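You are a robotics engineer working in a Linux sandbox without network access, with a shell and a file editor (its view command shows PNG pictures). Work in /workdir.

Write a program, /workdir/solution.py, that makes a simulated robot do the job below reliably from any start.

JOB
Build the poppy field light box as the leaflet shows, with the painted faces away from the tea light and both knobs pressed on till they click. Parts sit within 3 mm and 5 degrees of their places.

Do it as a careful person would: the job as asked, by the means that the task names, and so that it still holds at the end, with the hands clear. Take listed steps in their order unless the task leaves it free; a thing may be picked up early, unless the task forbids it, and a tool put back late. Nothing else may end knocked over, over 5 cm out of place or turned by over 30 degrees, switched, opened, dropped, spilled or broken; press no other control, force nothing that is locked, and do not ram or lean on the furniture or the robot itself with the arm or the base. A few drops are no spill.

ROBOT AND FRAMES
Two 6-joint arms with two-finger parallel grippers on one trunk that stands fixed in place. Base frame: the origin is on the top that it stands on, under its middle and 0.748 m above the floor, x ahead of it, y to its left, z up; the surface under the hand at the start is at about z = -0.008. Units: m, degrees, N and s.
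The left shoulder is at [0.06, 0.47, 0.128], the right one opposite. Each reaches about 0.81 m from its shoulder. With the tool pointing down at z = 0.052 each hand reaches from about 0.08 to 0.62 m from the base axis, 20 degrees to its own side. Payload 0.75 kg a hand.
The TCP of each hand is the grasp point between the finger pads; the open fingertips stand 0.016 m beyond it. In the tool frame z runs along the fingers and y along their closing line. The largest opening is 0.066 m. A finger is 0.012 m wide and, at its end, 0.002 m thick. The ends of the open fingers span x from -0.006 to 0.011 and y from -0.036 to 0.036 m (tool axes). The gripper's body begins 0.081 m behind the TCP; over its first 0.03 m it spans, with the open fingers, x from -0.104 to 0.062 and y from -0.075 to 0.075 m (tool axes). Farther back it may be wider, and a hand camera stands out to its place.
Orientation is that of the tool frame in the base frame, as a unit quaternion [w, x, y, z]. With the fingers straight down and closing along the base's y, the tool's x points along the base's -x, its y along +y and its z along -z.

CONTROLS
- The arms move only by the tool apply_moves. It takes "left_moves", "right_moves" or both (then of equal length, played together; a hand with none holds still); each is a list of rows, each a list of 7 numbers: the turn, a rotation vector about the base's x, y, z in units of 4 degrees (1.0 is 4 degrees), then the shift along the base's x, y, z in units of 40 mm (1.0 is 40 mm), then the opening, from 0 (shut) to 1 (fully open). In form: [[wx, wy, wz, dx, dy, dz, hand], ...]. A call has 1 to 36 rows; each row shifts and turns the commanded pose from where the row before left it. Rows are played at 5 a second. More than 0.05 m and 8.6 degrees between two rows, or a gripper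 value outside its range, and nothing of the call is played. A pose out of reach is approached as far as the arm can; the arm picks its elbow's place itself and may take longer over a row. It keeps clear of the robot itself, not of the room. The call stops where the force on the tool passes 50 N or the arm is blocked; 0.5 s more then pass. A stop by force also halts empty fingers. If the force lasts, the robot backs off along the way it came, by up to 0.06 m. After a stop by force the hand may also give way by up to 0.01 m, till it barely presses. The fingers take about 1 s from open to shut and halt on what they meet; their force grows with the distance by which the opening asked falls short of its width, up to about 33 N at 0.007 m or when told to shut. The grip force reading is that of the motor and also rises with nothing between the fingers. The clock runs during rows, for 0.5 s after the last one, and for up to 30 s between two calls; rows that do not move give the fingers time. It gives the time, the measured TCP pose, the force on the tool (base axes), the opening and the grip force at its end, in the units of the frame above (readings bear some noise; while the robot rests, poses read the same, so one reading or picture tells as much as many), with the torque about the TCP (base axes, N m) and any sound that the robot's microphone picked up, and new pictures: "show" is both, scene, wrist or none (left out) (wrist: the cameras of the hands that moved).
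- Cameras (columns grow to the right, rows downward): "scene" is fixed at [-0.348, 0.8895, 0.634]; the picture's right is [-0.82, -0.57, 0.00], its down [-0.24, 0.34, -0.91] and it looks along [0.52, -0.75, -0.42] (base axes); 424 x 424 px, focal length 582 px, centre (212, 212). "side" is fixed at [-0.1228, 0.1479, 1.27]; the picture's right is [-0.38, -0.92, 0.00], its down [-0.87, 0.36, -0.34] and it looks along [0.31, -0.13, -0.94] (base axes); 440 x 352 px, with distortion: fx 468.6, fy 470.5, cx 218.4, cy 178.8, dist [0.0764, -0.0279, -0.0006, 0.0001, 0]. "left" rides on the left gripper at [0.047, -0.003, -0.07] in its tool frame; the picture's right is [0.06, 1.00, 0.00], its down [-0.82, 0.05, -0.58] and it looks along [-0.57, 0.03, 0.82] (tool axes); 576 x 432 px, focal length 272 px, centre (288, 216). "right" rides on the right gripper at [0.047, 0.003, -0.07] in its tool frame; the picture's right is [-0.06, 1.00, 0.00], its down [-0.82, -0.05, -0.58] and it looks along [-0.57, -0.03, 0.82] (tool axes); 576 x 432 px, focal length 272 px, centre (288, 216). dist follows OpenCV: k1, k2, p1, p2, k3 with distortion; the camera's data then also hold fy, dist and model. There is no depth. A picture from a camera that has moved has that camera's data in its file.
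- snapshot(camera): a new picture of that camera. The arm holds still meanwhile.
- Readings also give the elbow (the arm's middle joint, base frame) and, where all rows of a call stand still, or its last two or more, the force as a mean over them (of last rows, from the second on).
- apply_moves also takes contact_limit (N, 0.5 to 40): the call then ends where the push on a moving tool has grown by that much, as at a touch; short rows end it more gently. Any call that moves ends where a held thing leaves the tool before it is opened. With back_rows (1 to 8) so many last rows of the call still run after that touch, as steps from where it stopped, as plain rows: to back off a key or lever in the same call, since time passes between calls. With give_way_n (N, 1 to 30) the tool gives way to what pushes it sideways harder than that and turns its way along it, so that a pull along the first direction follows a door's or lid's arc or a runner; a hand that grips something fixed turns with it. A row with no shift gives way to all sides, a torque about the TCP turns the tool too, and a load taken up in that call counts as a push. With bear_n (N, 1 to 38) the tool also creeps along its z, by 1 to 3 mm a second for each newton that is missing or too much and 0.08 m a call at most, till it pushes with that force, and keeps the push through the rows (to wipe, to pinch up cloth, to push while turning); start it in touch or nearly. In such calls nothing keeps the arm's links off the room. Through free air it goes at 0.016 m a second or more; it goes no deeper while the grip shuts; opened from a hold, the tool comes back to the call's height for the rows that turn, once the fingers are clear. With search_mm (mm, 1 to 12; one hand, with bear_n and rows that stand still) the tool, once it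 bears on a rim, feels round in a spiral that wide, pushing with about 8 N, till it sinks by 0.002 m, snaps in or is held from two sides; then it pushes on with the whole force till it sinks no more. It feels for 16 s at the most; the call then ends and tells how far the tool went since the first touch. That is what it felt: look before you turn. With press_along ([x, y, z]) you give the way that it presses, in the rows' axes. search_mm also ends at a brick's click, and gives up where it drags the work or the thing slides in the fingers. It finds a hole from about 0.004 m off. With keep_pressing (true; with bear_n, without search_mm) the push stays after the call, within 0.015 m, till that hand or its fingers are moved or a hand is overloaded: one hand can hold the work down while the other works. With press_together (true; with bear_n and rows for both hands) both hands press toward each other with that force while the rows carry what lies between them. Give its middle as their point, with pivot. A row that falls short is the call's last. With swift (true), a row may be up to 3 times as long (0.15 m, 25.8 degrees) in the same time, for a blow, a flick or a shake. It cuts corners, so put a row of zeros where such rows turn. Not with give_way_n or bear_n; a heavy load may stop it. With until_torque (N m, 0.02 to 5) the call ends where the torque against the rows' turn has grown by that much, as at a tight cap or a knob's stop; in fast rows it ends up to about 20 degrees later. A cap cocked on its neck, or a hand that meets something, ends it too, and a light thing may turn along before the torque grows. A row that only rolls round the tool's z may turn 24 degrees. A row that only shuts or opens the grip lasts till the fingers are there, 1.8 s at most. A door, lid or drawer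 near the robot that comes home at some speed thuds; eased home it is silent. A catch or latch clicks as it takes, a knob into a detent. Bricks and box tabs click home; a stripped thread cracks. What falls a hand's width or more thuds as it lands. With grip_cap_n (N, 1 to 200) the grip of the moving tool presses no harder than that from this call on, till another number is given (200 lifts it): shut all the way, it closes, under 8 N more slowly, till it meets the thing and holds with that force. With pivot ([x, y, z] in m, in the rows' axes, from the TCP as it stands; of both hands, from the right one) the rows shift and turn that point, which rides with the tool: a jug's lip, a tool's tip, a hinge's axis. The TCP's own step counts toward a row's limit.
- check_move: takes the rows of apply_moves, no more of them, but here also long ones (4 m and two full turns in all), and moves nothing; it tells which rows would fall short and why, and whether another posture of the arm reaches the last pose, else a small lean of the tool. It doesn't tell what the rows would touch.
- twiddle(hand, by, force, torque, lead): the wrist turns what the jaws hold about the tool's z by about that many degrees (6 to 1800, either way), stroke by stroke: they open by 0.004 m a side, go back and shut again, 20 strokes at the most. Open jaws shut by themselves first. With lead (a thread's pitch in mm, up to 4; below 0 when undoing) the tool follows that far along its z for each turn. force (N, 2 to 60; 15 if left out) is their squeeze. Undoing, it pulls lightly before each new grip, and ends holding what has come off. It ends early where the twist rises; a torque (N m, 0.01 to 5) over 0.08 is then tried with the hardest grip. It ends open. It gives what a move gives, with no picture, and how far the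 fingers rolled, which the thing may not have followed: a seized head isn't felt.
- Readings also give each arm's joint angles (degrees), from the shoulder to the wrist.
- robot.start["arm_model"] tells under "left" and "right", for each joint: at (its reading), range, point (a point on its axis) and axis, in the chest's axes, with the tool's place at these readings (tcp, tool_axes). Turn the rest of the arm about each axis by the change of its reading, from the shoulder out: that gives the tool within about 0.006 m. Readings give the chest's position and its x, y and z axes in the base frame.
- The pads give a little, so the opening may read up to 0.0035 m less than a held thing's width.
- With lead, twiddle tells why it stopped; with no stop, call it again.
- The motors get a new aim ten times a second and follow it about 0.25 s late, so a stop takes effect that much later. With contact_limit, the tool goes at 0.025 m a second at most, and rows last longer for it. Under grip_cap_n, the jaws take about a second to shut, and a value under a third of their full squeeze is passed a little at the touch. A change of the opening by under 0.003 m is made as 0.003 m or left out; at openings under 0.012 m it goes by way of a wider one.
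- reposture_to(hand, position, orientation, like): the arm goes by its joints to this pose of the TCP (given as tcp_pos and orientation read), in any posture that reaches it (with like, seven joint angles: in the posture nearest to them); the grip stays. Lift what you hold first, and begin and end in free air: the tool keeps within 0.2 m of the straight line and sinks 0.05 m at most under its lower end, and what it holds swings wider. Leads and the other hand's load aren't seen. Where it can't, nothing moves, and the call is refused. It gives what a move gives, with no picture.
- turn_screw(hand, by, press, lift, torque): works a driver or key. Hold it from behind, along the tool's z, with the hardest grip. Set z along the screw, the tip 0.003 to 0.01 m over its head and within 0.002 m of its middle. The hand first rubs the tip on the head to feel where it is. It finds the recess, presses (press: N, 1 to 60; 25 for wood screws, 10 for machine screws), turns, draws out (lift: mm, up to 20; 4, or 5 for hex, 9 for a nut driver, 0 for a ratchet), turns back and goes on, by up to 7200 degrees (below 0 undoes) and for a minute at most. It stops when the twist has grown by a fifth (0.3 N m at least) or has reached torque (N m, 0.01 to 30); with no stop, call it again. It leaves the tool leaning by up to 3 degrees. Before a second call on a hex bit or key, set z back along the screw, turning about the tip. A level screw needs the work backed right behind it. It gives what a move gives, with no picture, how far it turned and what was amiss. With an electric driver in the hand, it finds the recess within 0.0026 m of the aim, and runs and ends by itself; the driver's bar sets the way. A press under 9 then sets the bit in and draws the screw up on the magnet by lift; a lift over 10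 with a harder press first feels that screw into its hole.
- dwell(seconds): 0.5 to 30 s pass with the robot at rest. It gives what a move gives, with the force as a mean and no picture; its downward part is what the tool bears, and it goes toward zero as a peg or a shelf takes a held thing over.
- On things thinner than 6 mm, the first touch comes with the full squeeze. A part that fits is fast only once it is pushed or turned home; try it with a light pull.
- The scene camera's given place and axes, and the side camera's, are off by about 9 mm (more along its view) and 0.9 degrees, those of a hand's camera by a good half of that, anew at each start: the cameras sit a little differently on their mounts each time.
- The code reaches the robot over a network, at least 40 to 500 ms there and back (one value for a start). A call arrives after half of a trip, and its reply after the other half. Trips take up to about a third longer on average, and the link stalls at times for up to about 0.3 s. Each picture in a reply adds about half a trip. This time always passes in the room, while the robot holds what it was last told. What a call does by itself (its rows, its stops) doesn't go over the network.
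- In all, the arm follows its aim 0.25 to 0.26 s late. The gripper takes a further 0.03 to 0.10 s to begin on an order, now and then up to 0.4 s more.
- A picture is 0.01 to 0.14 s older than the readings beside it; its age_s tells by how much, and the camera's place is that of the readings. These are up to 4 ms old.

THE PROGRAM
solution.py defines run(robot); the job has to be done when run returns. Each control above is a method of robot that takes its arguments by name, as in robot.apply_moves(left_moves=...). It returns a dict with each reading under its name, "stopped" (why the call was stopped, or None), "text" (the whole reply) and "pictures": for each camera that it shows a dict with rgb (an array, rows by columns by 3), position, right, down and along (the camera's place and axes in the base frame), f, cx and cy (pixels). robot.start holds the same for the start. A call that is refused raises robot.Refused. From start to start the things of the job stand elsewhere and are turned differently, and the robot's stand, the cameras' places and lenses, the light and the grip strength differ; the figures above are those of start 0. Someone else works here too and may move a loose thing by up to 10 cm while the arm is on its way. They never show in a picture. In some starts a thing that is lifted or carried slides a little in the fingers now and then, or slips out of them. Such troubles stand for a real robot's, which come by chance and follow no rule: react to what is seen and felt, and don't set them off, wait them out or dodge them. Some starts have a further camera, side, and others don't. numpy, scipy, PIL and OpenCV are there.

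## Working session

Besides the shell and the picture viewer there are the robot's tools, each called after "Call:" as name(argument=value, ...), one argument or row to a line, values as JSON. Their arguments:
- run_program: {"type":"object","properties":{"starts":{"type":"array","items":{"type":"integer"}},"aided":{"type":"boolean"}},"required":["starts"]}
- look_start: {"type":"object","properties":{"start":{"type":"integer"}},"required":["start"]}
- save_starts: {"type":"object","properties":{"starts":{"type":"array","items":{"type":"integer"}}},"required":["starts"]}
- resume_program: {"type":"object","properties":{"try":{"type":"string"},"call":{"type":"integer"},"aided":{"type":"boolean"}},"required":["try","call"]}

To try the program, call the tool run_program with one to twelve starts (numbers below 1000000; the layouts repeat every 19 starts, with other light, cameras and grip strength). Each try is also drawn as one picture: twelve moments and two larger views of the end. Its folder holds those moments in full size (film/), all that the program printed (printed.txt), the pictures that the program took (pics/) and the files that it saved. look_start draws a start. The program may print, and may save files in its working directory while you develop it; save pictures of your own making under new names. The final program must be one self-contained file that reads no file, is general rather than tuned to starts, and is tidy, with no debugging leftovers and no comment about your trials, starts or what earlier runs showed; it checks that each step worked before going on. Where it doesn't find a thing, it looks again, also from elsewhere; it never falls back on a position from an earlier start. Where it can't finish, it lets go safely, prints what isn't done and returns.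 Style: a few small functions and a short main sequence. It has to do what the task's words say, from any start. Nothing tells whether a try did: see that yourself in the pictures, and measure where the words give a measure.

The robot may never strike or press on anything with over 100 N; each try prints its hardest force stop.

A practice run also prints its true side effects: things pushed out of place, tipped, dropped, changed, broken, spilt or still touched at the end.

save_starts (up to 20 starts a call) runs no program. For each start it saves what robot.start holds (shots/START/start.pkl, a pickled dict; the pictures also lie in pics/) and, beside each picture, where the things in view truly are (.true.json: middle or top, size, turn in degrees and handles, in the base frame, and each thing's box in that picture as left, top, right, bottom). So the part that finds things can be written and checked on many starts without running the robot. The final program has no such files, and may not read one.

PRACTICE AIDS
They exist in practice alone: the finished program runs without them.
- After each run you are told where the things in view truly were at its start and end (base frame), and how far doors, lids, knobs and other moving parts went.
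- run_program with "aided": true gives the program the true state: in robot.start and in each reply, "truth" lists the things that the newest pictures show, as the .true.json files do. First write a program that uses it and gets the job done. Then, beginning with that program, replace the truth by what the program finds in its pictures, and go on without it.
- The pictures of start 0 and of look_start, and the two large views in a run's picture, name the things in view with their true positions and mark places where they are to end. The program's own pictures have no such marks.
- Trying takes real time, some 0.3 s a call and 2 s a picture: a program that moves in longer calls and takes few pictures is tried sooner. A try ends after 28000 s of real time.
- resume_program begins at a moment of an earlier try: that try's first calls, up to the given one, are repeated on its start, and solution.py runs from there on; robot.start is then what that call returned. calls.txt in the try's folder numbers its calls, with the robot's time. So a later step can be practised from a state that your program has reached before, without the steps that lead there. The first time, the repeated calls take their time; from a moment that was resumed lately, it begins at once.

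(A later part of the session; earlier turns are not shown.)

```bash
cd /workdir && grep -n "open(\|truth\|pickle\|imwrite\|import " solution.py | head -30; grep -n "print(" solution.py; cat dev/chk26.py
```

```text
7:import copy
8:import itertools
9:import re
11:import cv2
12:import numpy as np
13:from numpy.linalg import inv, norm
14:from scipy.optimize import linear_sum_assignment
15:from scipy.spatial import ConvexHull
16:from scipy.spatial.distance import cdist
17:from scipy.spatial.transform import Rotation
1555:    print('Not sure that all panels stand upright.')
1662:            print('While clearing the hands:', trouble)
1675:        print('The light box is built.')
1677:        print('Not done:', trouble)
import numpy as np
# base, green, red, yellow, purple, blue, wall, wall, roof, light, knob, knob  (x y z yaw, mm)
D={62:"315 8 57 88;380 5 52 88;360 6 52 88;340 8 52 88;320 7 52 88;300 8 52 88;342 87 59 89;338 -73 59 88;340 8 116 88;261 9 21 0;338 -73 123 0;342 87 123 0",
63:"164 -15 57 11;177 -79 52 11;174 -59 52 11;170 -40 52 11;165 -20 52 11;162 0 52 11;248 -24 58 11;91 -55 58 -170;168 -40 115 -169;154 38 21 0;248 -24 122 0;91 -55 122 0",
64:"223 43 53 -12;210 -21 48 -12;213 -2 48 -12;218 18 48 -12;222 38 48 -12;226 57 48 -12;140 35 54 -12;297 2 54 168;218 18 111 -12;234 95 17 0;296 2 119 0;140 35 119 0",
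65:"294 -23 57 -84;230 -30 53 -84;250 -28 53 -84;270 -25 53 -84;289 -23 53 -84;310 -22 53 -84;261 53 59 -84;278 -106 59 96;270 -26 116 96;349 -18 21 0;261 53 123 0;278 -106 123 0",
66:"228 16 60 -83;163 8 55 -83;183 11 55 -83;203 13 55 -83;223 16 55 -83;242 18 55 -83;193 92 61 97;213 -66 61 -83;203 14 118 97;281 23 23 0;193 92 125 0;213 -67 125 0",
67:"217 8 60 -90;152 8 55 -90;172 9 55 -90;192 9 55 -90;212 8 55 -90;232 9 55 -90;192 89 61 91;191 -72 61 -90;192 8 118 -90;271 9 24 0;192 88 126 0;192 -72 126 0",
68:"240 25 57 -101;176 37 53 -101;196 33 53 -100;215 30 53 -101;235 26 53 -101;254 23 53 -101;229 108 59 79;200 -49 59 -101;215 29 116 -101;292 16 21 0;200 -49 123 0;230 108 123 0",
69:"271 35 53 -94;206 40 48 -94;227 39 48 -94;247 38 48 -94;266 36 48 -94;286 34 48 -95;252 117 55 -94;240 -43 55 85;246 37 111 85;325 31 17 0;253 117 119 0;240 -43 119 0",
70:"272 19 58 -173;263 84 53 -173;266 64 53 -173;269 44 53 -173;272 24 53 -173;273 4 53 -173;349 54 59 8;190 33 59 -172;269 43 116 7;279 -34 21 0;190 34 123 0;348 54 123 0",
71:"278 32 61 -100;214 44 56 -101;234 40 56 -100;253 35 56 -100;273 32 56 -100;293 29 56 -100;268 115 62 -100;239 -42 62 80;253 36 119 -100;331 22 24 0;268 115 126 0;239 -43 126 0"}
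names="green red yellow purple blue wall wall roof light knob knob".split()
T=[(0,-65,-4.7),(0,-45,-4.7),(0,-25,-4.7),(0,-5,-4.7),(0,15,-4.7),(80,-25,1.4),(80,-25,1.4),(0,-25,58.3),(0,54,-36.3),(80,-25,65.5),(80,-25,65.5)]
def check(D):
  for s,t in D.items():
    a=np.array([list(map(float,r.split())) for r in t.split(';')]); b=a[0]; c,sn=np.cos(np.radians(b[3])),np.sin(np.radians(b[3]))
    R=np.array([[c,sn,0],[-sn,c,0],[0,0,1]]); es=[];ys=[]
    for n,r,tt in zip(names,a[1:],T):
        l=R@(r[:3]-b[:3]); l[0]=abs(l[0]); es.append(np.linalg.norm(l-tt))
        p=360 if n in names[:5] else 180
        ys.append(0 if n in('light','knob') else abs((r[3]-b[3]+p/2)%p-p/2))
    print(s,'worst %.1f mm (%s), worst turn %.0f deg'%(max(es),names[int(np.argmax(es))],max(ys)))
if __name__=='__main__': check(D)
```

Call:
run_program(
  starts=[392027,557727,12409,42259,236250,508369,226828,532710,824323,192441,133922,334392],
  aided=false,
)

```text
start 392027: the program ran to its end; ended at 2469 s after 651 calls; force stops 0; side effects: none; picture: runs/043_start392027/film.png
truly, at the start (base frame, m): grooved base middle [0.262, 0.016, 0.055], turned -85.0 degrees; green grass panel middle [0.294, 0.231, 0.048], turned -85.0 degrees; red poppy panel middle [0.186, 0.221, 0.048], turned -85.0 degrees; yellow wheat panel middle [0.33, 0.234, 0.048], turned -85.0 degrees; purple hill panel middle [0.258, 0.227, 0.048], turned -85.0 degrees; blue sky panel middle [0.222, 0.224, 0.048], turned -85.0 degrees; side wall middle [0.358, -0.13, 0.042], turned -88.0 degrees; side wall middle [0.36, -0.182, 0.042], turned -88.0 degrees; case roof middle [0.225, -0.217, 0.01], turned -88.0 degrees; electric tea light middle [0.389, -0.266, 0.016], turned -88.0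 degrees; dark wooden knob middle [0.353, -0.217, 0.007], turned 97.0 degrees; dark wooden knob middle [0.33, -0.295, 0.01], turned -88.0 degrees; case parts board middle [0.293, -0.215, 0.0], turned -88.0 degrees; light box leaflet middle [0.532, 0.031, 0.124], turned -89.0 degrees; cut-out board middle [0.258, 0.227, 0.001], turned -85.0 degrees; napkin middle [0.397, -0.422, 0.019], its own corners [[0.41, -0.343, -0.006], [0.497, -0.468, -0.001], [0.366, -0.526, -0.008], [0.265, -0.382, -0.008]], 31% lying open
truly, at the end (base frame, m): grooved base middle [0.263, 0.015, 0.055], turned -85.0 degrees; green grass panel middle [0.198, 0.01, 0.05], turned -85.0 degrees; red poppy panel middle [0.218, 0.011, 0.05], turned -85.0 degrees; yellow wheat panel middle [0.237, 0.013, 0.05], turned -85.0 degrees; purple hill panel middle [0.257, 0.014, 0.05], turned -85.0 degrees; blue sky panel middle [0.277, 0.017, 0.05], turned -85.0 degrees; side wall middle [0.23, 0.093, 0.056], turned 95.0 degrees; side wall middle [0.245, -0.067, 0.056], turned -85.0 degrees; case roof middle [0.238, 0.013, 0.113], turned 95.0 degrees; electric tea light middle [0.316, 0.02, 0.018], turned 131.0 degrees; dark wooden knob middle [0.357, -0.216, 0.007], turned 32.0 degrees; dark wooden knob middle [0.33, -0.295, 0.01], turned -88.0 degrees; cut-out board middle [0.258, 0.227, 0.001], turned -85.0 degrees; yellow t-shirt middle [0.343, 0.463, 0.014], its own corners (two of the hem, then the upper outer ends) [[0.317, 0.414, -0.007], [0.285, 0.474, -0.007], [0.312, 0.51, -0.007], [0.414, 0.387, -0.007]], the middle of its top edge [0.334, 0.491, 0.022], 29% lying open; light box leaflet middle [0.532, 0.031, 0.124], turned -89.0 degrees; case parts board middle [0.293, -0.215, 0.0],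 turned -88.0 degrees
Not done: the roof is not fitted (no place for the right camera), nor are the parts after it
While clearing the hands: the right arm does not reach so far
While clearing the hands: the right arm does not reach so far
While clearing the hands: the right arm does not reach so far
While clearing the hands: the right arm does not reach so far

start 557727: the program ran to its end; ended at 1373 s after 455 calls; force stops 0; side effects: none; picture: runs/043_start557727/film.png
truly, at the start (base frame, m): grooved base middle [0.19, 0.002, 0.053], turned -97.0 degrees; green grass panel middle [0.317, 0.211, 0.046], turned -97.0 degrees; red poppy panel middle [0.21, 0.224, 0.046], turned -97.0 degrees; yellow wheat panel middle [0.353, 0.206, 0.046], turned -97.0 degrees; purple hill panel middle [0.281, 0.215, 0.046], turned -97.0 degrees; blue sky panel middle [0.246, 0.22, 0.046], turned -97.0 degrees; side wall middle [0.316, -0.166, 0.04], turned -97.0 degrees; side wall middle [0.31, -0.218, 0.04], turned -97.0 degrees; case roof middle [0.171, -0.232, 0.009], turned -97.0 degrees; electric tea light middle [0.326, -0.305, 0.015], turned -97.0 degrees; dark wooden knob middle [0.251, -0.263, 0.006], turned 105.0 degrees; dark wooden knob middle [0.263, -0.325, 0.009], turned -97.0 degrees; light box leaflet middle [0.513, -0.006, 0.123], turned -97.0 degrees; cut-out board middle [0.281, 0.215, -0.001], turned -97.0 degrees; case parts board middle [0.239, -0.24, -0.002], turned -97.0 degrees; napkin middle [0.309, -0.461, 0.018], its own corners [[0.335, -0.384, -0.008], [0.401, -0.522, -0.003], [0.263, -0.558, -0.01], [0.185, -0.4, -0.009]], 31% lying open
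truly, at the end (base frame, m): grooved base middle [0.286, 0.018, 0.053], turned -96.0 degrees; green grass panel middle [0.221, 0.025, 0.048], turned -96.0 degrees; red poppy panel middle [0.241, 0.023, 0.048], turned -96.0 degrees; yellow wheat panel middle [0.261, 0.019, 0.048], turned -96.0 degrees; purple hill panel middle [0.282, 0.019, 0.048], turned -96.0 degrees; blue sky panel middle [0.301, 0.016, 0.048], turned -96.0 degrees; side wall middle [0.27, 0.099, 0.054], turned -95.0 degrees; side wall middle [0.253, -0.06, 0.054], turned -96.0 degrees; case roof middle [0.261, 0.019, 0.111], turned -95.0 degrees; electric tea light middle [0.34, 0.013, 0.017], turned 126.0 degrees; dark wooden knob middle [0.269, 0.1, 0.119], turned 162.0 degrees; dark wooden knob middle [0.253, -0.06, 0.119], turned -153.0 degrees; yellow t-shirt middle [0.392, 0.422, 0.012], its own corners (two of the hem, then the upper outer ends) [[0.36, 0.378, -0.008], [0.337, 0.442, -0.008], [0.369, 0.473, -0.009], [0.45, 0.336, -0.009]], the middle of its top edge [0.388, 0.452, 0.02], 29% lying open; napkin middle [0.309, -0.461, 0.018], its own corners [[0.335, -0.384, -0.008], [0.401, -0.522, -0.003], [0.263, -0.558, -0.01], [0.185, -0.4, -0.009]], 31% lying open; cut-out board middle [0.281, 0.215, -0.001], turned -97.0 degrees; case parts board middle [0.239, -0.24, -0.002], turned -97.0 degrees
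The light box is built.

start 12409: the program ran to its end; ended at 1216 s after 471 calls; force stops 0; side effects: none; picture: runs/043_start12409/film.png
truly, at the start (base frame, m): grooved base middle [0.262, -0.038, 0.061], turned 0.0 degrees; green grass panel middle [0.356, 0.171, 0.054], turned -98.0 degrees; red poppy panel middle [0.249, 0.186, 0.054], turned -98.0 degrees; yellow wheat panel middle [0.392, 0.166, 0.054], turned -98.0 degrees; purple hill panel middle [0.321, 0.176, 0.054], turned -98.0 degrees; blue sky panel middle [0.285, 0.181, 0.054], turned -98.0 degrees; side wall middle [0.365, -0.19, 0.048], turned -96.0 degrees; side wall middle [0.359, -0.242, 0.048], turned -96.0 degrees; case roof middle [0.22, -0.256, 0.016], turned -96.0 degrees; electric tea light middle [0.358, -0.299, 0.022], turned -61.0 degrees; dark wooden knob middle [0.305, -0.311, 0.013], turned -173.0 degrees; dark wooden knob middle [0.312, -0.349, 0.016], turned -96.0 degrees; case parts board middle [0.288, -0.264, 0.006], turned -96.0 degrees; cut-out board middle [0.321, 0.176, 0.007], turned -98.0 degrees; light box leaflet middle [0.56, -0.046, 0.13], turned -95.0 degrees; napkin middle [0.36, -0.485, 0.025], its own corners [[0.384, -0.408, 0.0], [0.451, -0.545, 0.005], [0.314, -0.582, -0.002], [0.234, -0.425, -0.002]], 31% lying open
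truly, at the end (base frame, m): grooved base middle [0.262, -0.038, 0.061], turned 0.0 degrees; green grass panel middle [0.262, -0.103, 0.056], turned 0.0 degrees; red poppy panel middle [0.262, -0.083, 0.056], turned 0.0 degrees; yellow wheat panel middle [0.263, -0.063, 0.056], turned 0.0 degrees; purple hill panel middle [0.263, -0.043, 0.056], turned 0.0 degrees; blue sky panel middle [0.262, -0.023, 0.056], turned 0.0 degrees; side wall middle [0.342, -0.063, 0.062], turned 0.0 degrees; side wall middle [0.182, -0.063, 0.062], turned 1.0 degrees; case roof middle [0.263, -0.063, 0.119], turned -180.0 degrees; electric tea light middle [0.262, 0.016, 0.024], turned -19.0 degrees; dark wooden knob middle [0.182, -0.064, 0.126], turned -37.0 degrees; dark wooden knob middle [0.342, -0.063, 0.126], turned 145.0 degrees; yellow t-shirt middle [0.437, 0.399, 0.02], its own corners (two of the hem, then the upper outer ends) [[0.405, 0.355, -0.001], [0.381, 0.418, -0.001], [0.414, 0.45, -0.001], [0.496, 0.313, -0.001]], the middle of its top edge [0.433, 0.428, 0.028], 29% lying open; case parts board middle [0.287, -0.265, 0.006], turned -97.0 degrees; napkin middle [0.36, -0.485, 0.025], its own corners [[0.384, -0.408, 0.0], [0.451, -0.545, 0.005], [0.314, -0.582, -0.002], [0.234, -0.425, -0.002]], 31% lying open; cut-out board middle [0.32, 0.176, 0.007], turned -98.0 degrees
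The light box is built.

start 42259: the program ran to its end; ended at 1011 s after 400 calls; force stops 0; side effects: none; picture: runs/043_start42259/film.png
truly, at the start (base frame, m): grooved base middle [0.181, -0.007, 0.061], turned 169.0 degrees; green grass panel middle [0.282, 0.203, 0.054], turned -89.0 degrees; red poppy panel middle [0.174, 0.201, 0.054], turned -89.0 degrees; yellow wheat panel middle [0.318, 0.204, 0.054], turned -89.0 degrees; purple hill panel middle [0.246, 0.202, 0.054], turned -89.0 degrees; blue sky panel middle [0.21, 0.202, 0.054], turned -89.0 degrees; side wall middle [0.342, -0.166, 0.048], turned -89.0 degrees; side wall middle [0.343, -0.218, 0.048], turned -89.0 degrees; case roof middle [0.208, -0.25, 0.016], turned -89.0 degrees; electric tea light middle [0.371, -0.302, 0.022], turned -89.0 degrees; dark wooden knob middle [0.31, -0.276, 0.016], turned -89.0 degrees; dark wooden knob middle [0.312, -0.33, 0.016], turned -89.0 degrees; case parts board middle [0.276, -0.249, 0.006], turned -89.0 degrees; light box leaflet middle [0.519, -0.053, 0.131], turned -89.0 degrees; cut-out board middle [0.246, 0.202, 0.007], turned -89.0 degrees; napkin middle [0.376, -0.458, 0.025], its own corners [[0.391, -0.379, 0.0], [0.475, -0.506, 0.005], [0.344, -0.561, -0.002], [0.244, -0.416, -0.001]], 31% lying open
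truly, at the end (base frame, m): grooved base middle [0.181, -0.006, 0.061], turned 169.0 degrees; green grass panel middle [0.194, 0.057, 0.056], turned 169.0 degrees; red poppy panel middle [0.189, 0.038, 0.056], turned 169.0 degrees; yellow wheat panel middle [0.185, 0.019, 0.056], turned 169.0 degrees; purple hill panel middle [0.183, -0.002, 0.056], turned 169.0 degrees; blue sky panel middle [0.178, -0.021, 0.056], turned 169.0 degrees; side wall middle [0.107, 0.033, 0.062], turned -11.0 degrees; side wall middle [0.265, 0.002, 0.062], turned 169.0 degrees; case roof middle [0.186, 0.018, 0.119], turned -11.0 degrees; electric tea light middle [0.171, -0.06, 0.024], turned -122.0 degrees; dark wooden knob middle [0.264, 0.003, 0.126], turned -55.0 degrees; dark wooden knob middle [0.107, 0.033, 0.126], turned 141.0 degrees; yellow t-shirt middle [0.336, 0.428, 0.02], its own corners (two of the hem, then the upper outer ends) [[0.309, 0.379, -0.001], [0.278, 0.439, 0.0], [0.306, 0.475, -0.001], [0.405, 0.35, -0.001]], the middle of its top edge [0.328, 0.456, 0.028], 29% lying open; napkin middle [0.376, -0.458, 0.025], its own corners [[0.391, -0.379, 0.0], [0.475, -0.506, 0.005], [0.344, -0.561, -0.002], [0.244, -0.416, -0.001]], 31% lying open; case parts board middle [0.276, -0.249, 0.006], turned -89.0 degrees; cut-out board middle [0.246, 0.202, 0.007], turned -89.0 degrees
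The light box is built.

start 236250: the program ran to its end; ended at 1048 s after 430 calls; force stops 0; side effects: none; picture: runs/043_start236250/film.png
truly, at the start (base frame, m): grooved base middle [0.184, 0.004, 0.055], turned -167.0 degrees; green grass panel middle [0.294, 0.211, 0.048], turned -95.0 degrees; red poppy panel middle [0.186, 0.22, 0.048], turned -95.0 degrees; yellow wheat panel middle [0.33, 0.208, 0.048], turned -95.0 degrees; purple hill panel middle [0.258, 0.214, 0.048], turned -95.0 degrees; blue sky panel middle [0.222, 0.217, 0.048], turned -95.0 degrees; side wall middle [0.31, -0.164, 0.042], turned -95.0 degrees; side wall middle [0.306, -0.216, 0.042], turned -95.0 degrees; case roof middle [0.168, -0.235, 0.01], turned -95.0 degrees; electric tea light middle [0.338, -0.289, 0.016], turned 30.0 degrees; dark wooden knob middle [0.266, -0.289, 0.007], turned 160.0 degrees; dark wooden knob middle [0.26, -0.25, 0.007], turned 112.0 degrees; light box leaflet middle [0.499, -0.025, 0.124], turned -95.0 degrees; case parts board middle [0.236, -0.24, 0.0], turned -95.0 degrees; cut-out board middle [0.258, 0.214, 0.001], turned -95.0 degrees; napkin middle [0.314, -0.459, 0.019], its own corners [[0.337, -0.381, -0.006], [0.407, -0.516, -0.001], [0.271, -0.558, -0.008], [0.187, -0.403, -0.007]], 31% lying open
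truly, at the end (base frame, m): grooved base middle [0.185, 0.004, 0.055], turned -167.0 degrees; green grass panel middle [0.17, 0.068, 0.05], turned -167.0 degrees; red poppy panel middle [0.175, 0.048, 0.05], turned -167.0 degrees; yellow wheat panel middle [0.18, 0.029, 0.05], turned -167.0 degrees; purple hill panel middle [0.184, 0.009, 0.05], turned -167.0 degrees; blue sky panel middle [0.189, -0.01, 0.05], turned -167.0 degrees; side wall middle [0.257, 0.047, 0.056], turned 13.0 degrees; side wall middle [0.101, 0.01, 0.056], turned -167.0 degrees; case roof middle [0.18, 0.03, 0.113], turned 13.0 degrees; electric tea light middle [0.198, -0.048, 0.018], turned 143.0 degrees; dark wooden knob middle [0.257, 0.047, 0.12], turned -41.0 degrees; dark wooden knob middle [0.101, 0.01, 0.12], turned -48.0 degrees; yellow t-shirt middle [0.366, 0.426, 0.014], its own corners (two of the hem, then the upper outer ends) [[0.335, 0.381, -0.007], [0.31, 0.444, -0.007], [0.341, 0.476, -0.007], [0.427, 0.342, -0.007]], the middle of its top edge [0.361, 0.456, 0.022], 29% lying open; napkin middle [0.314, -0.459, 0.019], its own corners [[0.337, -0.381, -0.006], [0.407, -0.516, -0.001], [0.271, -0.558, -0.008], [0.187, -0.403, -0.007]], 31% lying open; case parts board middle [0.236, -0.24, 0.0], turned -95.0 degrees; cut-out board middle [0.258, 0.214, 0.001], turned -95.0 degrees
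The light box is built.

start 508369: the program ran to its end; ended at 1143 s after 465 calls; force stops 0; side effects: none; picture: runs/043_start508369/film.png
truly, at the start (base frame, m): grooved base middle [0.315, 0.007, 0.057], turned 88.0 degrees; green grass panel middle [0.317, 0.227, 0.05], turned -90.0 degrees; red poppy panel middle [0.209, 0.228, 0.05], turned -90.0 degrees; yellow wheat panel middle [0.353, 0.227, 0.05], turned -90.0 degrees; purple hill panel middle [0.281, 0.227, 0.05], turned -90.0 degrees; blue sky panel middle [0.245, 0.228, 0.05], turned -90.0 degrees; side wall middle [0.367, -0.143, 0.045], turned -90.0 degrees; side wall middle [0.367, -0.195, 0.045], turned -90.0 degrees; case roof middle [0.231, -0.224, 0.013], turned -90.0 degrees; electric tea light middle [0.393, -0.28, 0.019], turned -90.0 degrees; dark wooden knob middle [0.333, -0.253, 0.013], turned -90.0 degrees; dark wooden knob middle [0.333, -0.307, 0.013], turned -90.0 degrees; cut-out board middle [0.281, 0.227, 0.003], turned -90.0 degrees; case parts board middle [0.299, -0.225, 0.002], turned -90.0 degrees; light box leaflet middle [0.547, -0.005, 0.127], turned -90.0 degrees; napkin middle [0.395, -0.436, 0.022], its own corners [[0.411, -0.357, -0.003], [0.492, -0.486, 0.002], [0.359, -0.538, -0.005], [0.264, -0.39, -0.005]], 31% lying open
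truly, at the end (base frame, m): grooved base middle [0.315, 0.005, 0.057], turned 88.0 degrees; green grass panel middle [0.38, 0.004, 0.052], turned 88.0 degrees; red poppy panel middle [0.36, 0.005, 0.052], turned 88.0 degrees; yellow wheat panel middle [0.34, 0.005, 0.052], turned 88.0 degrees; purple hill panel middle [0.32, 0.004, 0.052], turned 88.0 degrees; blue sky panel middle [0.3, 0.005, 0.052], turned 88.0 degrees; side wall middle [0.342, 0.085, 0.059], turned 88.0 degrees; side wall middle [0.337, -0.076, 0.059], turned -92.0 degrees; case roof middle [0.34, 0.005, 0.116], turned 88.0 degrees; electric tea light middle [0.261, 0.008, 0.021], turned 77.0 degrees; dark wooden knob middle [0.338, -0.075, 0.123], turned 0.0 degrees; dark wooden knob middle [0.343, 0.084, 0.123], turned 59.0 degrees; napkin middle [0.395, -0.436, 0.022], its own corners [[0.411, -0.357, -0.003], [0.492, -0.486, 0.002], [0.359, -0.538, -0.005], [0.264, -0.39, -0.005]], 31% lying open; yellow t-shirt middle [0.376, 0.45, 0.017], its own corners (two of the hem, then the upper outer ends) [[0.348, 0.403, -0.004], [0.318, 0.463, -0.004], [0.347, 0.498, -0.005], [0.443, 0.371, -0.005]], the middle of its top edge [0.368, 0.479, 0.024], 29% lying open; cut-out board middle [0.281, 0.227, 0.003], turned -90.0 degrees; case parts board middle [0.299, -0.225, 0.002], turned -90.0 degrees
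The light box is built.

start 226828: the program ran to its end; ended at 793 s after 248 calls; force stops 0; side effects: none; picture: runs/043_start226828/film.png
truly, at the start (base frame, m): grooved base middle [0.164, -0.016, 0.057], turned 11.0 degrees; green grass panel middle [0.28, 0.205, 0.05], turned -91.0 degrees; red poppy panel middle [0.172, 0.207, 0.05], turned -91.0 degrees; yellow wheat panel middle [0.316, 0.204, 0.05], turned -91.0 degrees; purple hill panel middle [0.244, 0.205, 0.05], turned -91.0 degrees; blue sky panel middle [0.208, 0.206, 0.05], turned -91.0 degrees; side wall middle [0.326, -0.172, 0.044], turned -91.0 degrees; side wall middle [0.325, -0.224, 0.044], turned -91.0 degrees; case roof middle [0.189, -0.252, 0.013], turned -91.0 degrees; electric tea light middle [0.36, -0.268, 0.019], turned -98.0 degrees; dark wooden knob middle [0.29, -0.281, 0.013], turned -91.0 degrees; dark wooden knob middle [0.29, -0.335, 0.013], turned -91.0 degrees; light box leaflet middle [0.504, -0.019, 0.127], turned -91.0 degrees; cut-out board middle [0.244, 0.205, 0.003], turned -91.0 degrees; case parts board middle [0.257, -0.253, 0.002], turned -91.0 degrees; napkin middle [0.351, -0.465, 0.022], its own corners [[0.367, -0.386, -0.004], [0.448, -0.516, 0.001], [0.315, -0.567, -0.006], [0.22, -0.419, -0.005]], 31% lying open
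truly, at the end (base frame, m): grooved base middle [0.164, -0.016, 0.057], turned 11.0 degrees; green grass panel middle [0.28, 0.205, 0.05], turned -91.0 degrees; red poppy panel middle [0.172, 0.207, 0.05], turned -91.0 degrees; yellow wheat panel middle [0.157, -0.096, 0.016], turned 99.0 degrees; purple hill panel middle [0.165, -0.017, 0.052], turned 11.0 degrees; blue sky panel middle [0.161, -0.001, 0.052], turned 11.0 degrees; side wall middle [0.326, -0.172, 0.044], turned -91.0 degrees; side wall middle [0.325, -0.224, 0.044], turned -91.0 degrees; case roof middle [0.189, -0.254, 0.013], turned -91.0 degrees; electric tea light middle [0.154, 0.037, 0.021], turned -83.0 degrees; dark wooden knob middle [0.29, -0.281, 0.013], turned -91.0 degrees; dark wooden knob middle [0.29, -0.335, 0.013], turned -91.0 degrees; yellow t-shirt middle [0.338, 0.421, 0.016], its own corners (two of the hem, then the upper outer ends) [[0.31, 0.374, -0.004], [0.28, 0.435, -0.004], [0.31, 0.47, -0.005], [0.405, 0.342, -0.005]], the middle of its top edge [0.331, 0.451, 0.024], 29% lying open; napkin middle [0.351, -0.465, 0.022], its own corners [[0.367, -0.386, -0.004], [0.448, -0.516, 0.001], [0.315, -0.567, -0.006], [0.22, -0.419, -0.005]], 31% lying open; case parts board middle [0.257, -0.253, 0.002], turned -91.0 degrees; cut-out board middle [0.244, 0.205, 0.003], turned -91.0 degrees
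Not done: the yellow panel is not fitted (the yellow panel was not found), nor are the parts after it

start 532710: the program ran to its end; ended at 1044 s after 402 calls; force stops 0; side effects: none; picture: runs/043_start532710/film.png
truly, at the start (base frame, m): grooved base middle [0.224, 0.042, 0.053], turned -13.0 degrees; green grass panel middle [0.251, 0.258, 0.046], turned -89.0 degrees; red poppy panel middle [0.143, 0.255, 0.046], turned -89.0 degrees; yellow wheat panel middle [0.287, 0.259, 0.046], turned -89.0 degrees; purple hill panel middle [0.215, 0.257, 0.046], turned -89.0 degrees; blue sky panel middle [0.179, 0.256, 0.046], turned -89.0 degrees; side wall middle [0.321, -0.132, 0.04], turned -88.0 degrees; side wall middle [0.323, -0.184, 0.04], turned -88.0 degrees; case roof middle [0.188, -0.219, 0.009], turned -88.0 degrees; electric tea light middle [0.343, -0.285, 0.015], turned -173.0 degrees; dark wooden knob middle [0.273, -0.229, 0.006], turned -176.0 degrees; dark wooden knob middle [0.294, -0.297, 0.009], turned -88.0 degrees; light box leaflet middle [0.49, 0.031, 0.123], turned -88.0 degrees; case parts board middle [0.256, -0.217, -0.002], turned -88.0 degrees; cut-out board middle [0.215, 0.257, -0.001], turned -89.0 degrees; napkin middle [0.361, -0.424, 0.018], its own corners [[0.374, -0.344, -0.008], [0.462, -0.469, -0.003], [0.331, -0.527, -0.01], [0.229, -0.384, -0.009]], 31% lying open
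truly, at the end (base frame, m): grooved base middle [0.226, 0.041, 0.053], turned -13.0 degrees; green grass panel middle [0.212, -0.022, 0.048], turned -13.0 degrees; red poppy panel middle [0.215, -0.003, 0.048], turned -13.0 degrees; yellow wheat panel middle [0.221, 0.017, 0.048], turned -12.0 degrees; purple hill panel middle [0.224, 0.036, 0.048], turned -13.0 degrees; blue sky panel middle [0.229, 0.055, 0.048], turned -13.0 degrees; side wall middle [0.142, 0.035, 0.054], turned 168.0 degrees; side wall middle [0.298, -0.001, 0.054], turned 168.0 degrees; case roof middle [0.219, 0.017, 0.111], turned -13.0 degrees; electric tea light middle [0.237, 0.093, 0.017], turned 113.0 degrees; dark wooden knob middle [0.298, -0.001, 0.119], turned -31.0 degrees; dark wooden knob middle [0.142, 0.034, 0.119], turned 140.0 degrees; napkin middle [0.361, -0.424, 0.018], its own corners [[0.374, -0.344, -0.008], [0.462, -0.469, -0.003], [0.331, -0.527, -0.01], [0.229, -0.384, -0.009]], 31% lying open; yellow t-shirt middle [0.301, 0.461, 0.012], its own corners (two of the hem, then the upper outer ends) [[0.276, 0.412, -0.008], [0.243, 0.472, -0.008], [0.27, 0.508, -0.009], [0.372, 0.386, -0.009]], the middle of its top edge [0.292, 0.49, 0.02], 29% lying open; case parts board middle [0.255, -0.217, -0.002], turned -88.0 degrees; cut-out board middle [0.215, 0.257, -0.001], turned -89.0 degrees
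The light box is built.

start 824323: the program ran to its end; ended at 1111 s after 452 calls; force stops 0; side effects: none; picture: runs/043_start824323/film.png
truly, at the start (base frame, m): grooved base middle [0.294, -0.021, 0.057], turned -85.0 degrees; green grass panel middle [0.314, 0.219, 0.051], turned -79.0 degrees; red poppy panel middle [0.208, 0.199, 0.051], turned -79.0 degrees; yellow wheat panel middle [0.349, 0.226, 0.051], turned -79.0 degrees; purple hill panel middle [0.278, 0.213, 0.051], turned -79.0 degrees; blue sky panel middle [0.243, 0.206, 0.051], turned -79.0 degrees; side wall middle [0.395, -0.168, 0.045], turned -84.0 degrees; side wall middle [0.4, -0.22, 0.045], turned -84.0 degrees; case roof middle [0.268, -0.263, 0.013], turned -84.0 degrees; electric tea light middle [0.434, -0.302, 0.019], turned -84.0 degrees; dark wooden knob middle [0.372, -0.281, 0.013], turned -84.0 degrees; dark wooden knob middle [0.377, -0.335, 0.013], turned -84.0 degrees; light box leaflet middle [0.555, 0.004, 0.127], turned -84.0 degrees; cut-out board middle [0.278, 0.213, 0.004], turned -79.0 degrees; case parts board middle [0.335, -0.256, 0.003], turned -84.0 degrees; yellow t-shirt middle [0.343, 0.423, 0.017], its own corners (two of the hem, then the upper outer ends) [[0.32, 0.373, -0.004], [0.284, 0.43, -0.004], [0.309, 0.468, -0.005], [0.418, 0.351, -0.004]], the middle of its top edge [0.333, 0.451, 0.024], 29% lying open
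truly, at the end (base frame, m): grooved base middle [0.295, -0.021, 0.057], turned -85.0 degrees; green grass panel middle [0.23, -0.027, 0.053], turned -85.0 degrees; red poppy panel middle [0.25, -0.025, 0.053], turned -85.0 degrees; yellow wheat panel middle [0.27, -0.024, 0.053], turned -85.0 degrees; purple hill panel middle [0.289, -0.021, 0.053], turned -85.0 degrees; blue sky panel middle [0.309, -0.019, 0.053], turned -85.0 degrees; side wall middle [0.262, 0.056, 0.059], turned -85.0 degrees; side wall middle [0.277, -0.103, 0.059], turned 95.0 degrees; case roof middle [0.27, -0.024, 0.116], turned -85.0 degrees; electric tea light middle [0.349, -0.016, 0.021], turned -48.0 degrees; dark wooden knob middle [0.277, -0.103, 0.123], turned 151.0 degrees; dark wooden knob middle [0.262, 0.056, 0.123], turned -69.0 degrees; yellow t-shirt middle [0.343, 0.423, 0.017], its own corners (two of the hem, then the upper outer ends) [[0.32, 0.373, -0.004], [0.284, 0.43, -0.004], [0.309, 0.468, -0.005], [0.418, 0.351, -0.004]], the middle of its top edge [0.333, 0.451, 0.024], 29% lying open; case parts board middle [0.335, -0.256, 0.003], turned -84.0 degrees; napkin middle [0.452, -0.457, 0.022], its own corners [[0.46, -0.377, -0.003], [0.554, -0.497, 0.002], [0.427, -0.562, -0.005], [0.317, -0.425, -0.005]], 31% lying open; cut-out board middle [0.278, 0.213, 0.004], turned -79.0 degrees
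The light box is built.

start 192441: the program ran to its end; ended at 423 s after 144 calls; force stops 0; side effects: none; picture: runs/043_start192441/film.png
truly, at the start (base frame, m): grooved base middle [0.226, 0.017, 0.06], turned -83.0 degrees; green grass panel middle [0.249, 0.233, 0.053], turned -92.0 degrees; red poppy panel middle [0.141, 0.237, 0.053], turned -92.0 degrees; yellow wheat panel middle [0.285, 0.232, 0.053], turned -92.0 degrees; purple hill panel middle [0.213, 0.235, 0.053], turned -92.0 degrees; blue sky panel middle [0.177, 0.236, 0.053], turned -92.0 degrees; side wall middle [0.328, -0.14, 0.047], turned -86.0 degrees; side wall middle [0.332, -0.192, 0.047], turned -86.0 degrees; case roof middle [0.198, -0.232, 0.015], turned -86.0 degrees; electric tea light middle [0.364, -0.275, 0.021], turned -86.0 degrees; dark wooden knob middle [0.309, -0.283, 0.012], turned -109.0 degrees; dark wooden knob middle [0.29, -0.321, 0.012], turned 27.0 degrees; light box leaflet middle [0.492, 0.028, 0.129], turned -86.0 degrees; case parts board middle [0.266, -0.227, 0.005], turned -86.0 degrees; cut-out board middle [0.213, 0.235, 0.006], turned -92.0 degrees; napkin middle [0.378, -0.43, 0.024], its own corners [[0.388, -0.35, -0.001], [0.48, -0.472, 0.004], [0.352, -0.535, -0.003], [0.244, -0.395, -0.003]], 31% lying open
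truly, at the end (base frame, m): grooved base middle [0.226, 0.017, 0.06], turned -83.0 degrees; green grass panel middle [0.249, 0.233, 0.053], turned -92.0 degrees; red poppy panel middle [0.141, 0.237, 0.053], turned -92.0 degrees; yellow wheat panel middle [0.285, 0.232, 0.053], turned -92.0 degrees; purple hill panel middle [0.213, 0.235, 0.053], turned -92.0 degrees; blue sky panel middle [0.238, 0.019, 0.055], turned -83.0 degrees; side wall middle [0.328, -0.14, 0.047], turned -86.0 degrees; side wall middle [0.332, -0.192, 0.047], turned -86.0 degrees; case roof middle [0.198, -0.232, 0.015], turned -86.0 degrees; electric tea light middle [0.279, 0.023, 0.023], turned 132.0 degrees; dark wooden knob middle [0.309, -0.283, 0.012], turned -109.0 degrees; dark wooden knob middle [0.29, -0.321, 0.012], turned 27.0 degrees; napkin middle [0.378, -0.43, 0.024], its own corners [[0.388, -0.35, -0.001], [0.48, -0.472, 0.004], [0.352, -0.535, -0.003], [0.244, -0.395, -0.003]], 31% lying open; yellow t-shirt middle [0.288, 0.452, 0.019], its own corners (two of the hem, then the upper outer ends) [[0.264, 0.402, -0.002], [0.23, 0.46, -0.002], [0.256, 0.497, -0.002], [0.362, 0.379, -0.002]], the middle of its top edge [0.278, 0.48, 0.027], 29% lying open; case parts board middle [0.266, -0.227, 0.005], turned -86.0 degrees; cut-out board middle [0.213, 0.235, 0.006], turned -92.0 degrees
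Not done: the purple panel is not fitted (no way to take the purple panel to its place), nor are the parts after it

start 133922: the program ran to its end; ended at 1318 s after 494 calls; force stops 0; side effects: none; picture: runs/043_start133922/film.png
truly, at the start (base frame, m): grooved base middle [0.217, 0.009, 0.06], turned -90.0 degrees; green grass panel middle [0.256, 0.24, 0.053], turned -90.0 degrees; red poppy panel middle [0.148, 0.24, 0.053], turned -90.0 degrees; yellow wheat panel middle [0.292, 0.241, 0.053], turned -90.0 degrees; purple hill panel middle [0.22, 0.24, 0.053], turned -90.0 degrees; blue sky panel middle [0.184, 0.24, 0.053], turned -90.0 degrees; side wall middle [0.321, -0.144, 0.047], turned -87.0 degrees; side wall middle [0.324, -0.196, 0.047], turned -87.0 degrees; case roof middle [0.19, -0.233, 0.016], turned -87.0 degrees; electric tea light middle [0.364, -0.246, 0.022], turned -72.0 degrees; dark wooden knob middle [0.293, -0.256, 0.016], turned -87.0 degrees; dark wooden knob middle [0.308, -0.325, 0.013], turned 32.0 degrees; light box leaflet middle [0.49, 0.059, 0.13], turned -87.0 degrees; case parts board middle [0.258, -0.23, 0.005], turned -87.0 degrees; cut-out board middle [0.22, 0.24, 0.006], turned -90.0 degrees; napkin middle [0.364, -0.436, 0.025], its own corners [[0.376, -0.356, -0.001], [0.464, -0.481, 0.004], [0.334, -0.54, -0.003], [0.231, -0.397, -0.002]], 31% lying open
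truly, at the end (base frame, m): grooved base middle [0.217, 0.009, 0.06], turned -90.0 degrees; green grass panel middle [0.152, 0.009, 0.055], turned -90.0 degrees; red poppy panel middle [0.172, 0.009, 0.055], turned -90.0 degrees; yellow wheat panel middle [0.192, 0.009, 0.055], turned -90.0 degrees; purple hill panel middle [0.212, 0.009, 0.055], turned -90.0 degrees; blue sky panel middle [0.232, 0.009, 0.055], turned -90.0 degrees; side wall middle [0.191, 0.088, 0.061], turned -90.0 degrees; side wall middle [0.192, -0.072, 0.061], turned -90.0 degrees; case roof middle [0.192, 0.009, 0.118], turned -90.0 degrees; electric tea light middle [0.27, 0.009, 0.024], turned -164.0 degrees; dark wooden knob middle [0.192, 0.089, 0.126], turned 125.0 degrees; dark wooden knob middle [0.192, -0.071, 0.126], turned 30.0 degrees; napkin middle [0.364, -0.436, 0.025], its own corners [[0.376, -0.356, -0.001], [0.464, -0.481, 0.005], [0.334, -0.54, -0.003], [0.231, -0.397, -0.002]], 30% lying open; yellow t-shirt middle [0.298, 0.448, 0.019], its own corners (two of the hem, then the upper outer ends) [[0.273, 0.399, -0.001], [0.24, 0.458, -0.001], [0.267, 0.495, -0.002], [0.37, 0.373, -0.002]], the middle of its top edge [0.289, 0.477, 0.027], 29% lying open; case parts board middle [0.257, -0.23, 0.005], turned -87.0 degrees; cut-out board middle [0.221, 0.24, 0.006], turned -90.0 degrees
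The light box is built.

start 334392: the program ran to its end; ended at 1110 s after 447 calls; force stops 0; side effects: none; picture: runs/043_start334392/film.png
truly, at the start (base frame, m): grooved base middle [0.295, 0.038, 0.057], turned -98.0 degrees; green grass panel middle [0.349, 0.243, 0.051], turned -98.0 degrees; red poppy panel middle [0.242, 0.258, 0.051], turned -98.0 degrees; yellow wheat panel middle [0.385, 0.238, 0.051], turned -98.0 degrees; purple hill panel middle [0.314, 0.248, 0.051], turned -98.0 degrees; blue sky panel middle [0.278, 0.253, 0.051], turned -98.0 degrees; side wall middle [0.363, -0.152, 0.045], turned -95.0 degrees; side wall middle [0.358, -0.204, 0.045], turned -95.0 degrees; case roof middle [0.22, -0.221, 0.013], turned -95.0 degrees; electric tea light middle [0.376, -0.291, 0.019], turned -95.0 degrees; dark wooden knob middle [0.346, -0.239, 0.01], turned 85.0 degrees; dark wooden knob middle [0.314, -0.312, 0.013], turned -95.0 degrees; cut-out board middle [0.314, 0.248, 0.004], turned -98.0 degrees; case parts board middle [0.288, -0.227, 0.003], turned -95.0 degrees; light box leaflet middle [0.552, -0.015, 0.127], turned -94.0 degrees; napkin middle [0.364, -0.446, 0.022], its own corners [[0.388, -0.369, -0.003], [0.458, -0.504, 0.002], [0.321, -0.545, -0.005], [0.238, -0.39, -0.005]], 31% lying open
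truly, at the end (base frame, m): grooved base middle [0.295, 0.037, 0.057], turned -98.0 degrees; green grass panel middle [0.23, 0.046, 0.053], turned -98.0 degrees; red poppy panel middle [0.25, 0.044, 0.053], turned -98.0 degrees; yellow wheat panel middle [0.27, 0.04, 0.053], turned -99.0 degrees; purple hill panel middle [0.289, 0.038, 0.053], turned -98.0 degrees; blue sky panel middle [0.309, 0.034, 0.053], turned -98.0 degrees; side wall middle [0.282, 0.12, 0.059], turned 81.0 degrees; side wall middle [0.258, -0.039, 0.059], turned -98.0 degrees; case roof middle [0.27, 0.04, 0.116], turned -98.0 degrees; electric tea light middle [0.348, 0.029, 0.021], turned 164.0 degrees; dark wooden knob middle [0.258, -0.039, 0.123], turned -79.0 degrees; dark wooden knob middle [0.281, 0.12, 0.123], turned 47.0 degrees; napkin middle [0.364, -0.446, 0.022], its own corners [[0.388, -0.369, -0.003], [0.458, -0.504, 0.002], [0.321, -0.545, -0.005], [0.238, -0.39, -0.005]], 31% lying open; yellow t-shirt middle [0.422, 0.438, 0.017], its own corners (two of the hem, then the upper outer ends) [[0.39, 0.394, -0.004], [0.365, 0.457, -0.004], [0.397, 0.489, -0.005], [0.482, 0.354, -0.004]], the middle of its top edge [0.417, 0.468, 0.024], 29% lying open; cut-out board middle [0.314, 0.248, 0.004], turned -98.0 degrees; case parts board middle [0.287, -0.228, 0.003], turned -95.0 degrees
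The light box is built.
```

View /workdir/runs/043_start392027/film.png

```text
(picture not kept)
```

```bash
cd /workdir && ls src && wc -l src/*
```

```text
a_geom.py
b_scene.py
c_arm.py
d_vision.py
e_motion.py
f_survey.py
g_job.py
h_handle.py
z_main.py
  232 src/a_geom.py
   96 src/b_scene.py
  199 src/c_arm.py
  243 src/d_vision.py
  166 src/e_motion.py
  206 src/f_survey.py
  143 src/g_job.py
  335 src/h_handle.py
   58 src/z_main.py
 1678 total
```

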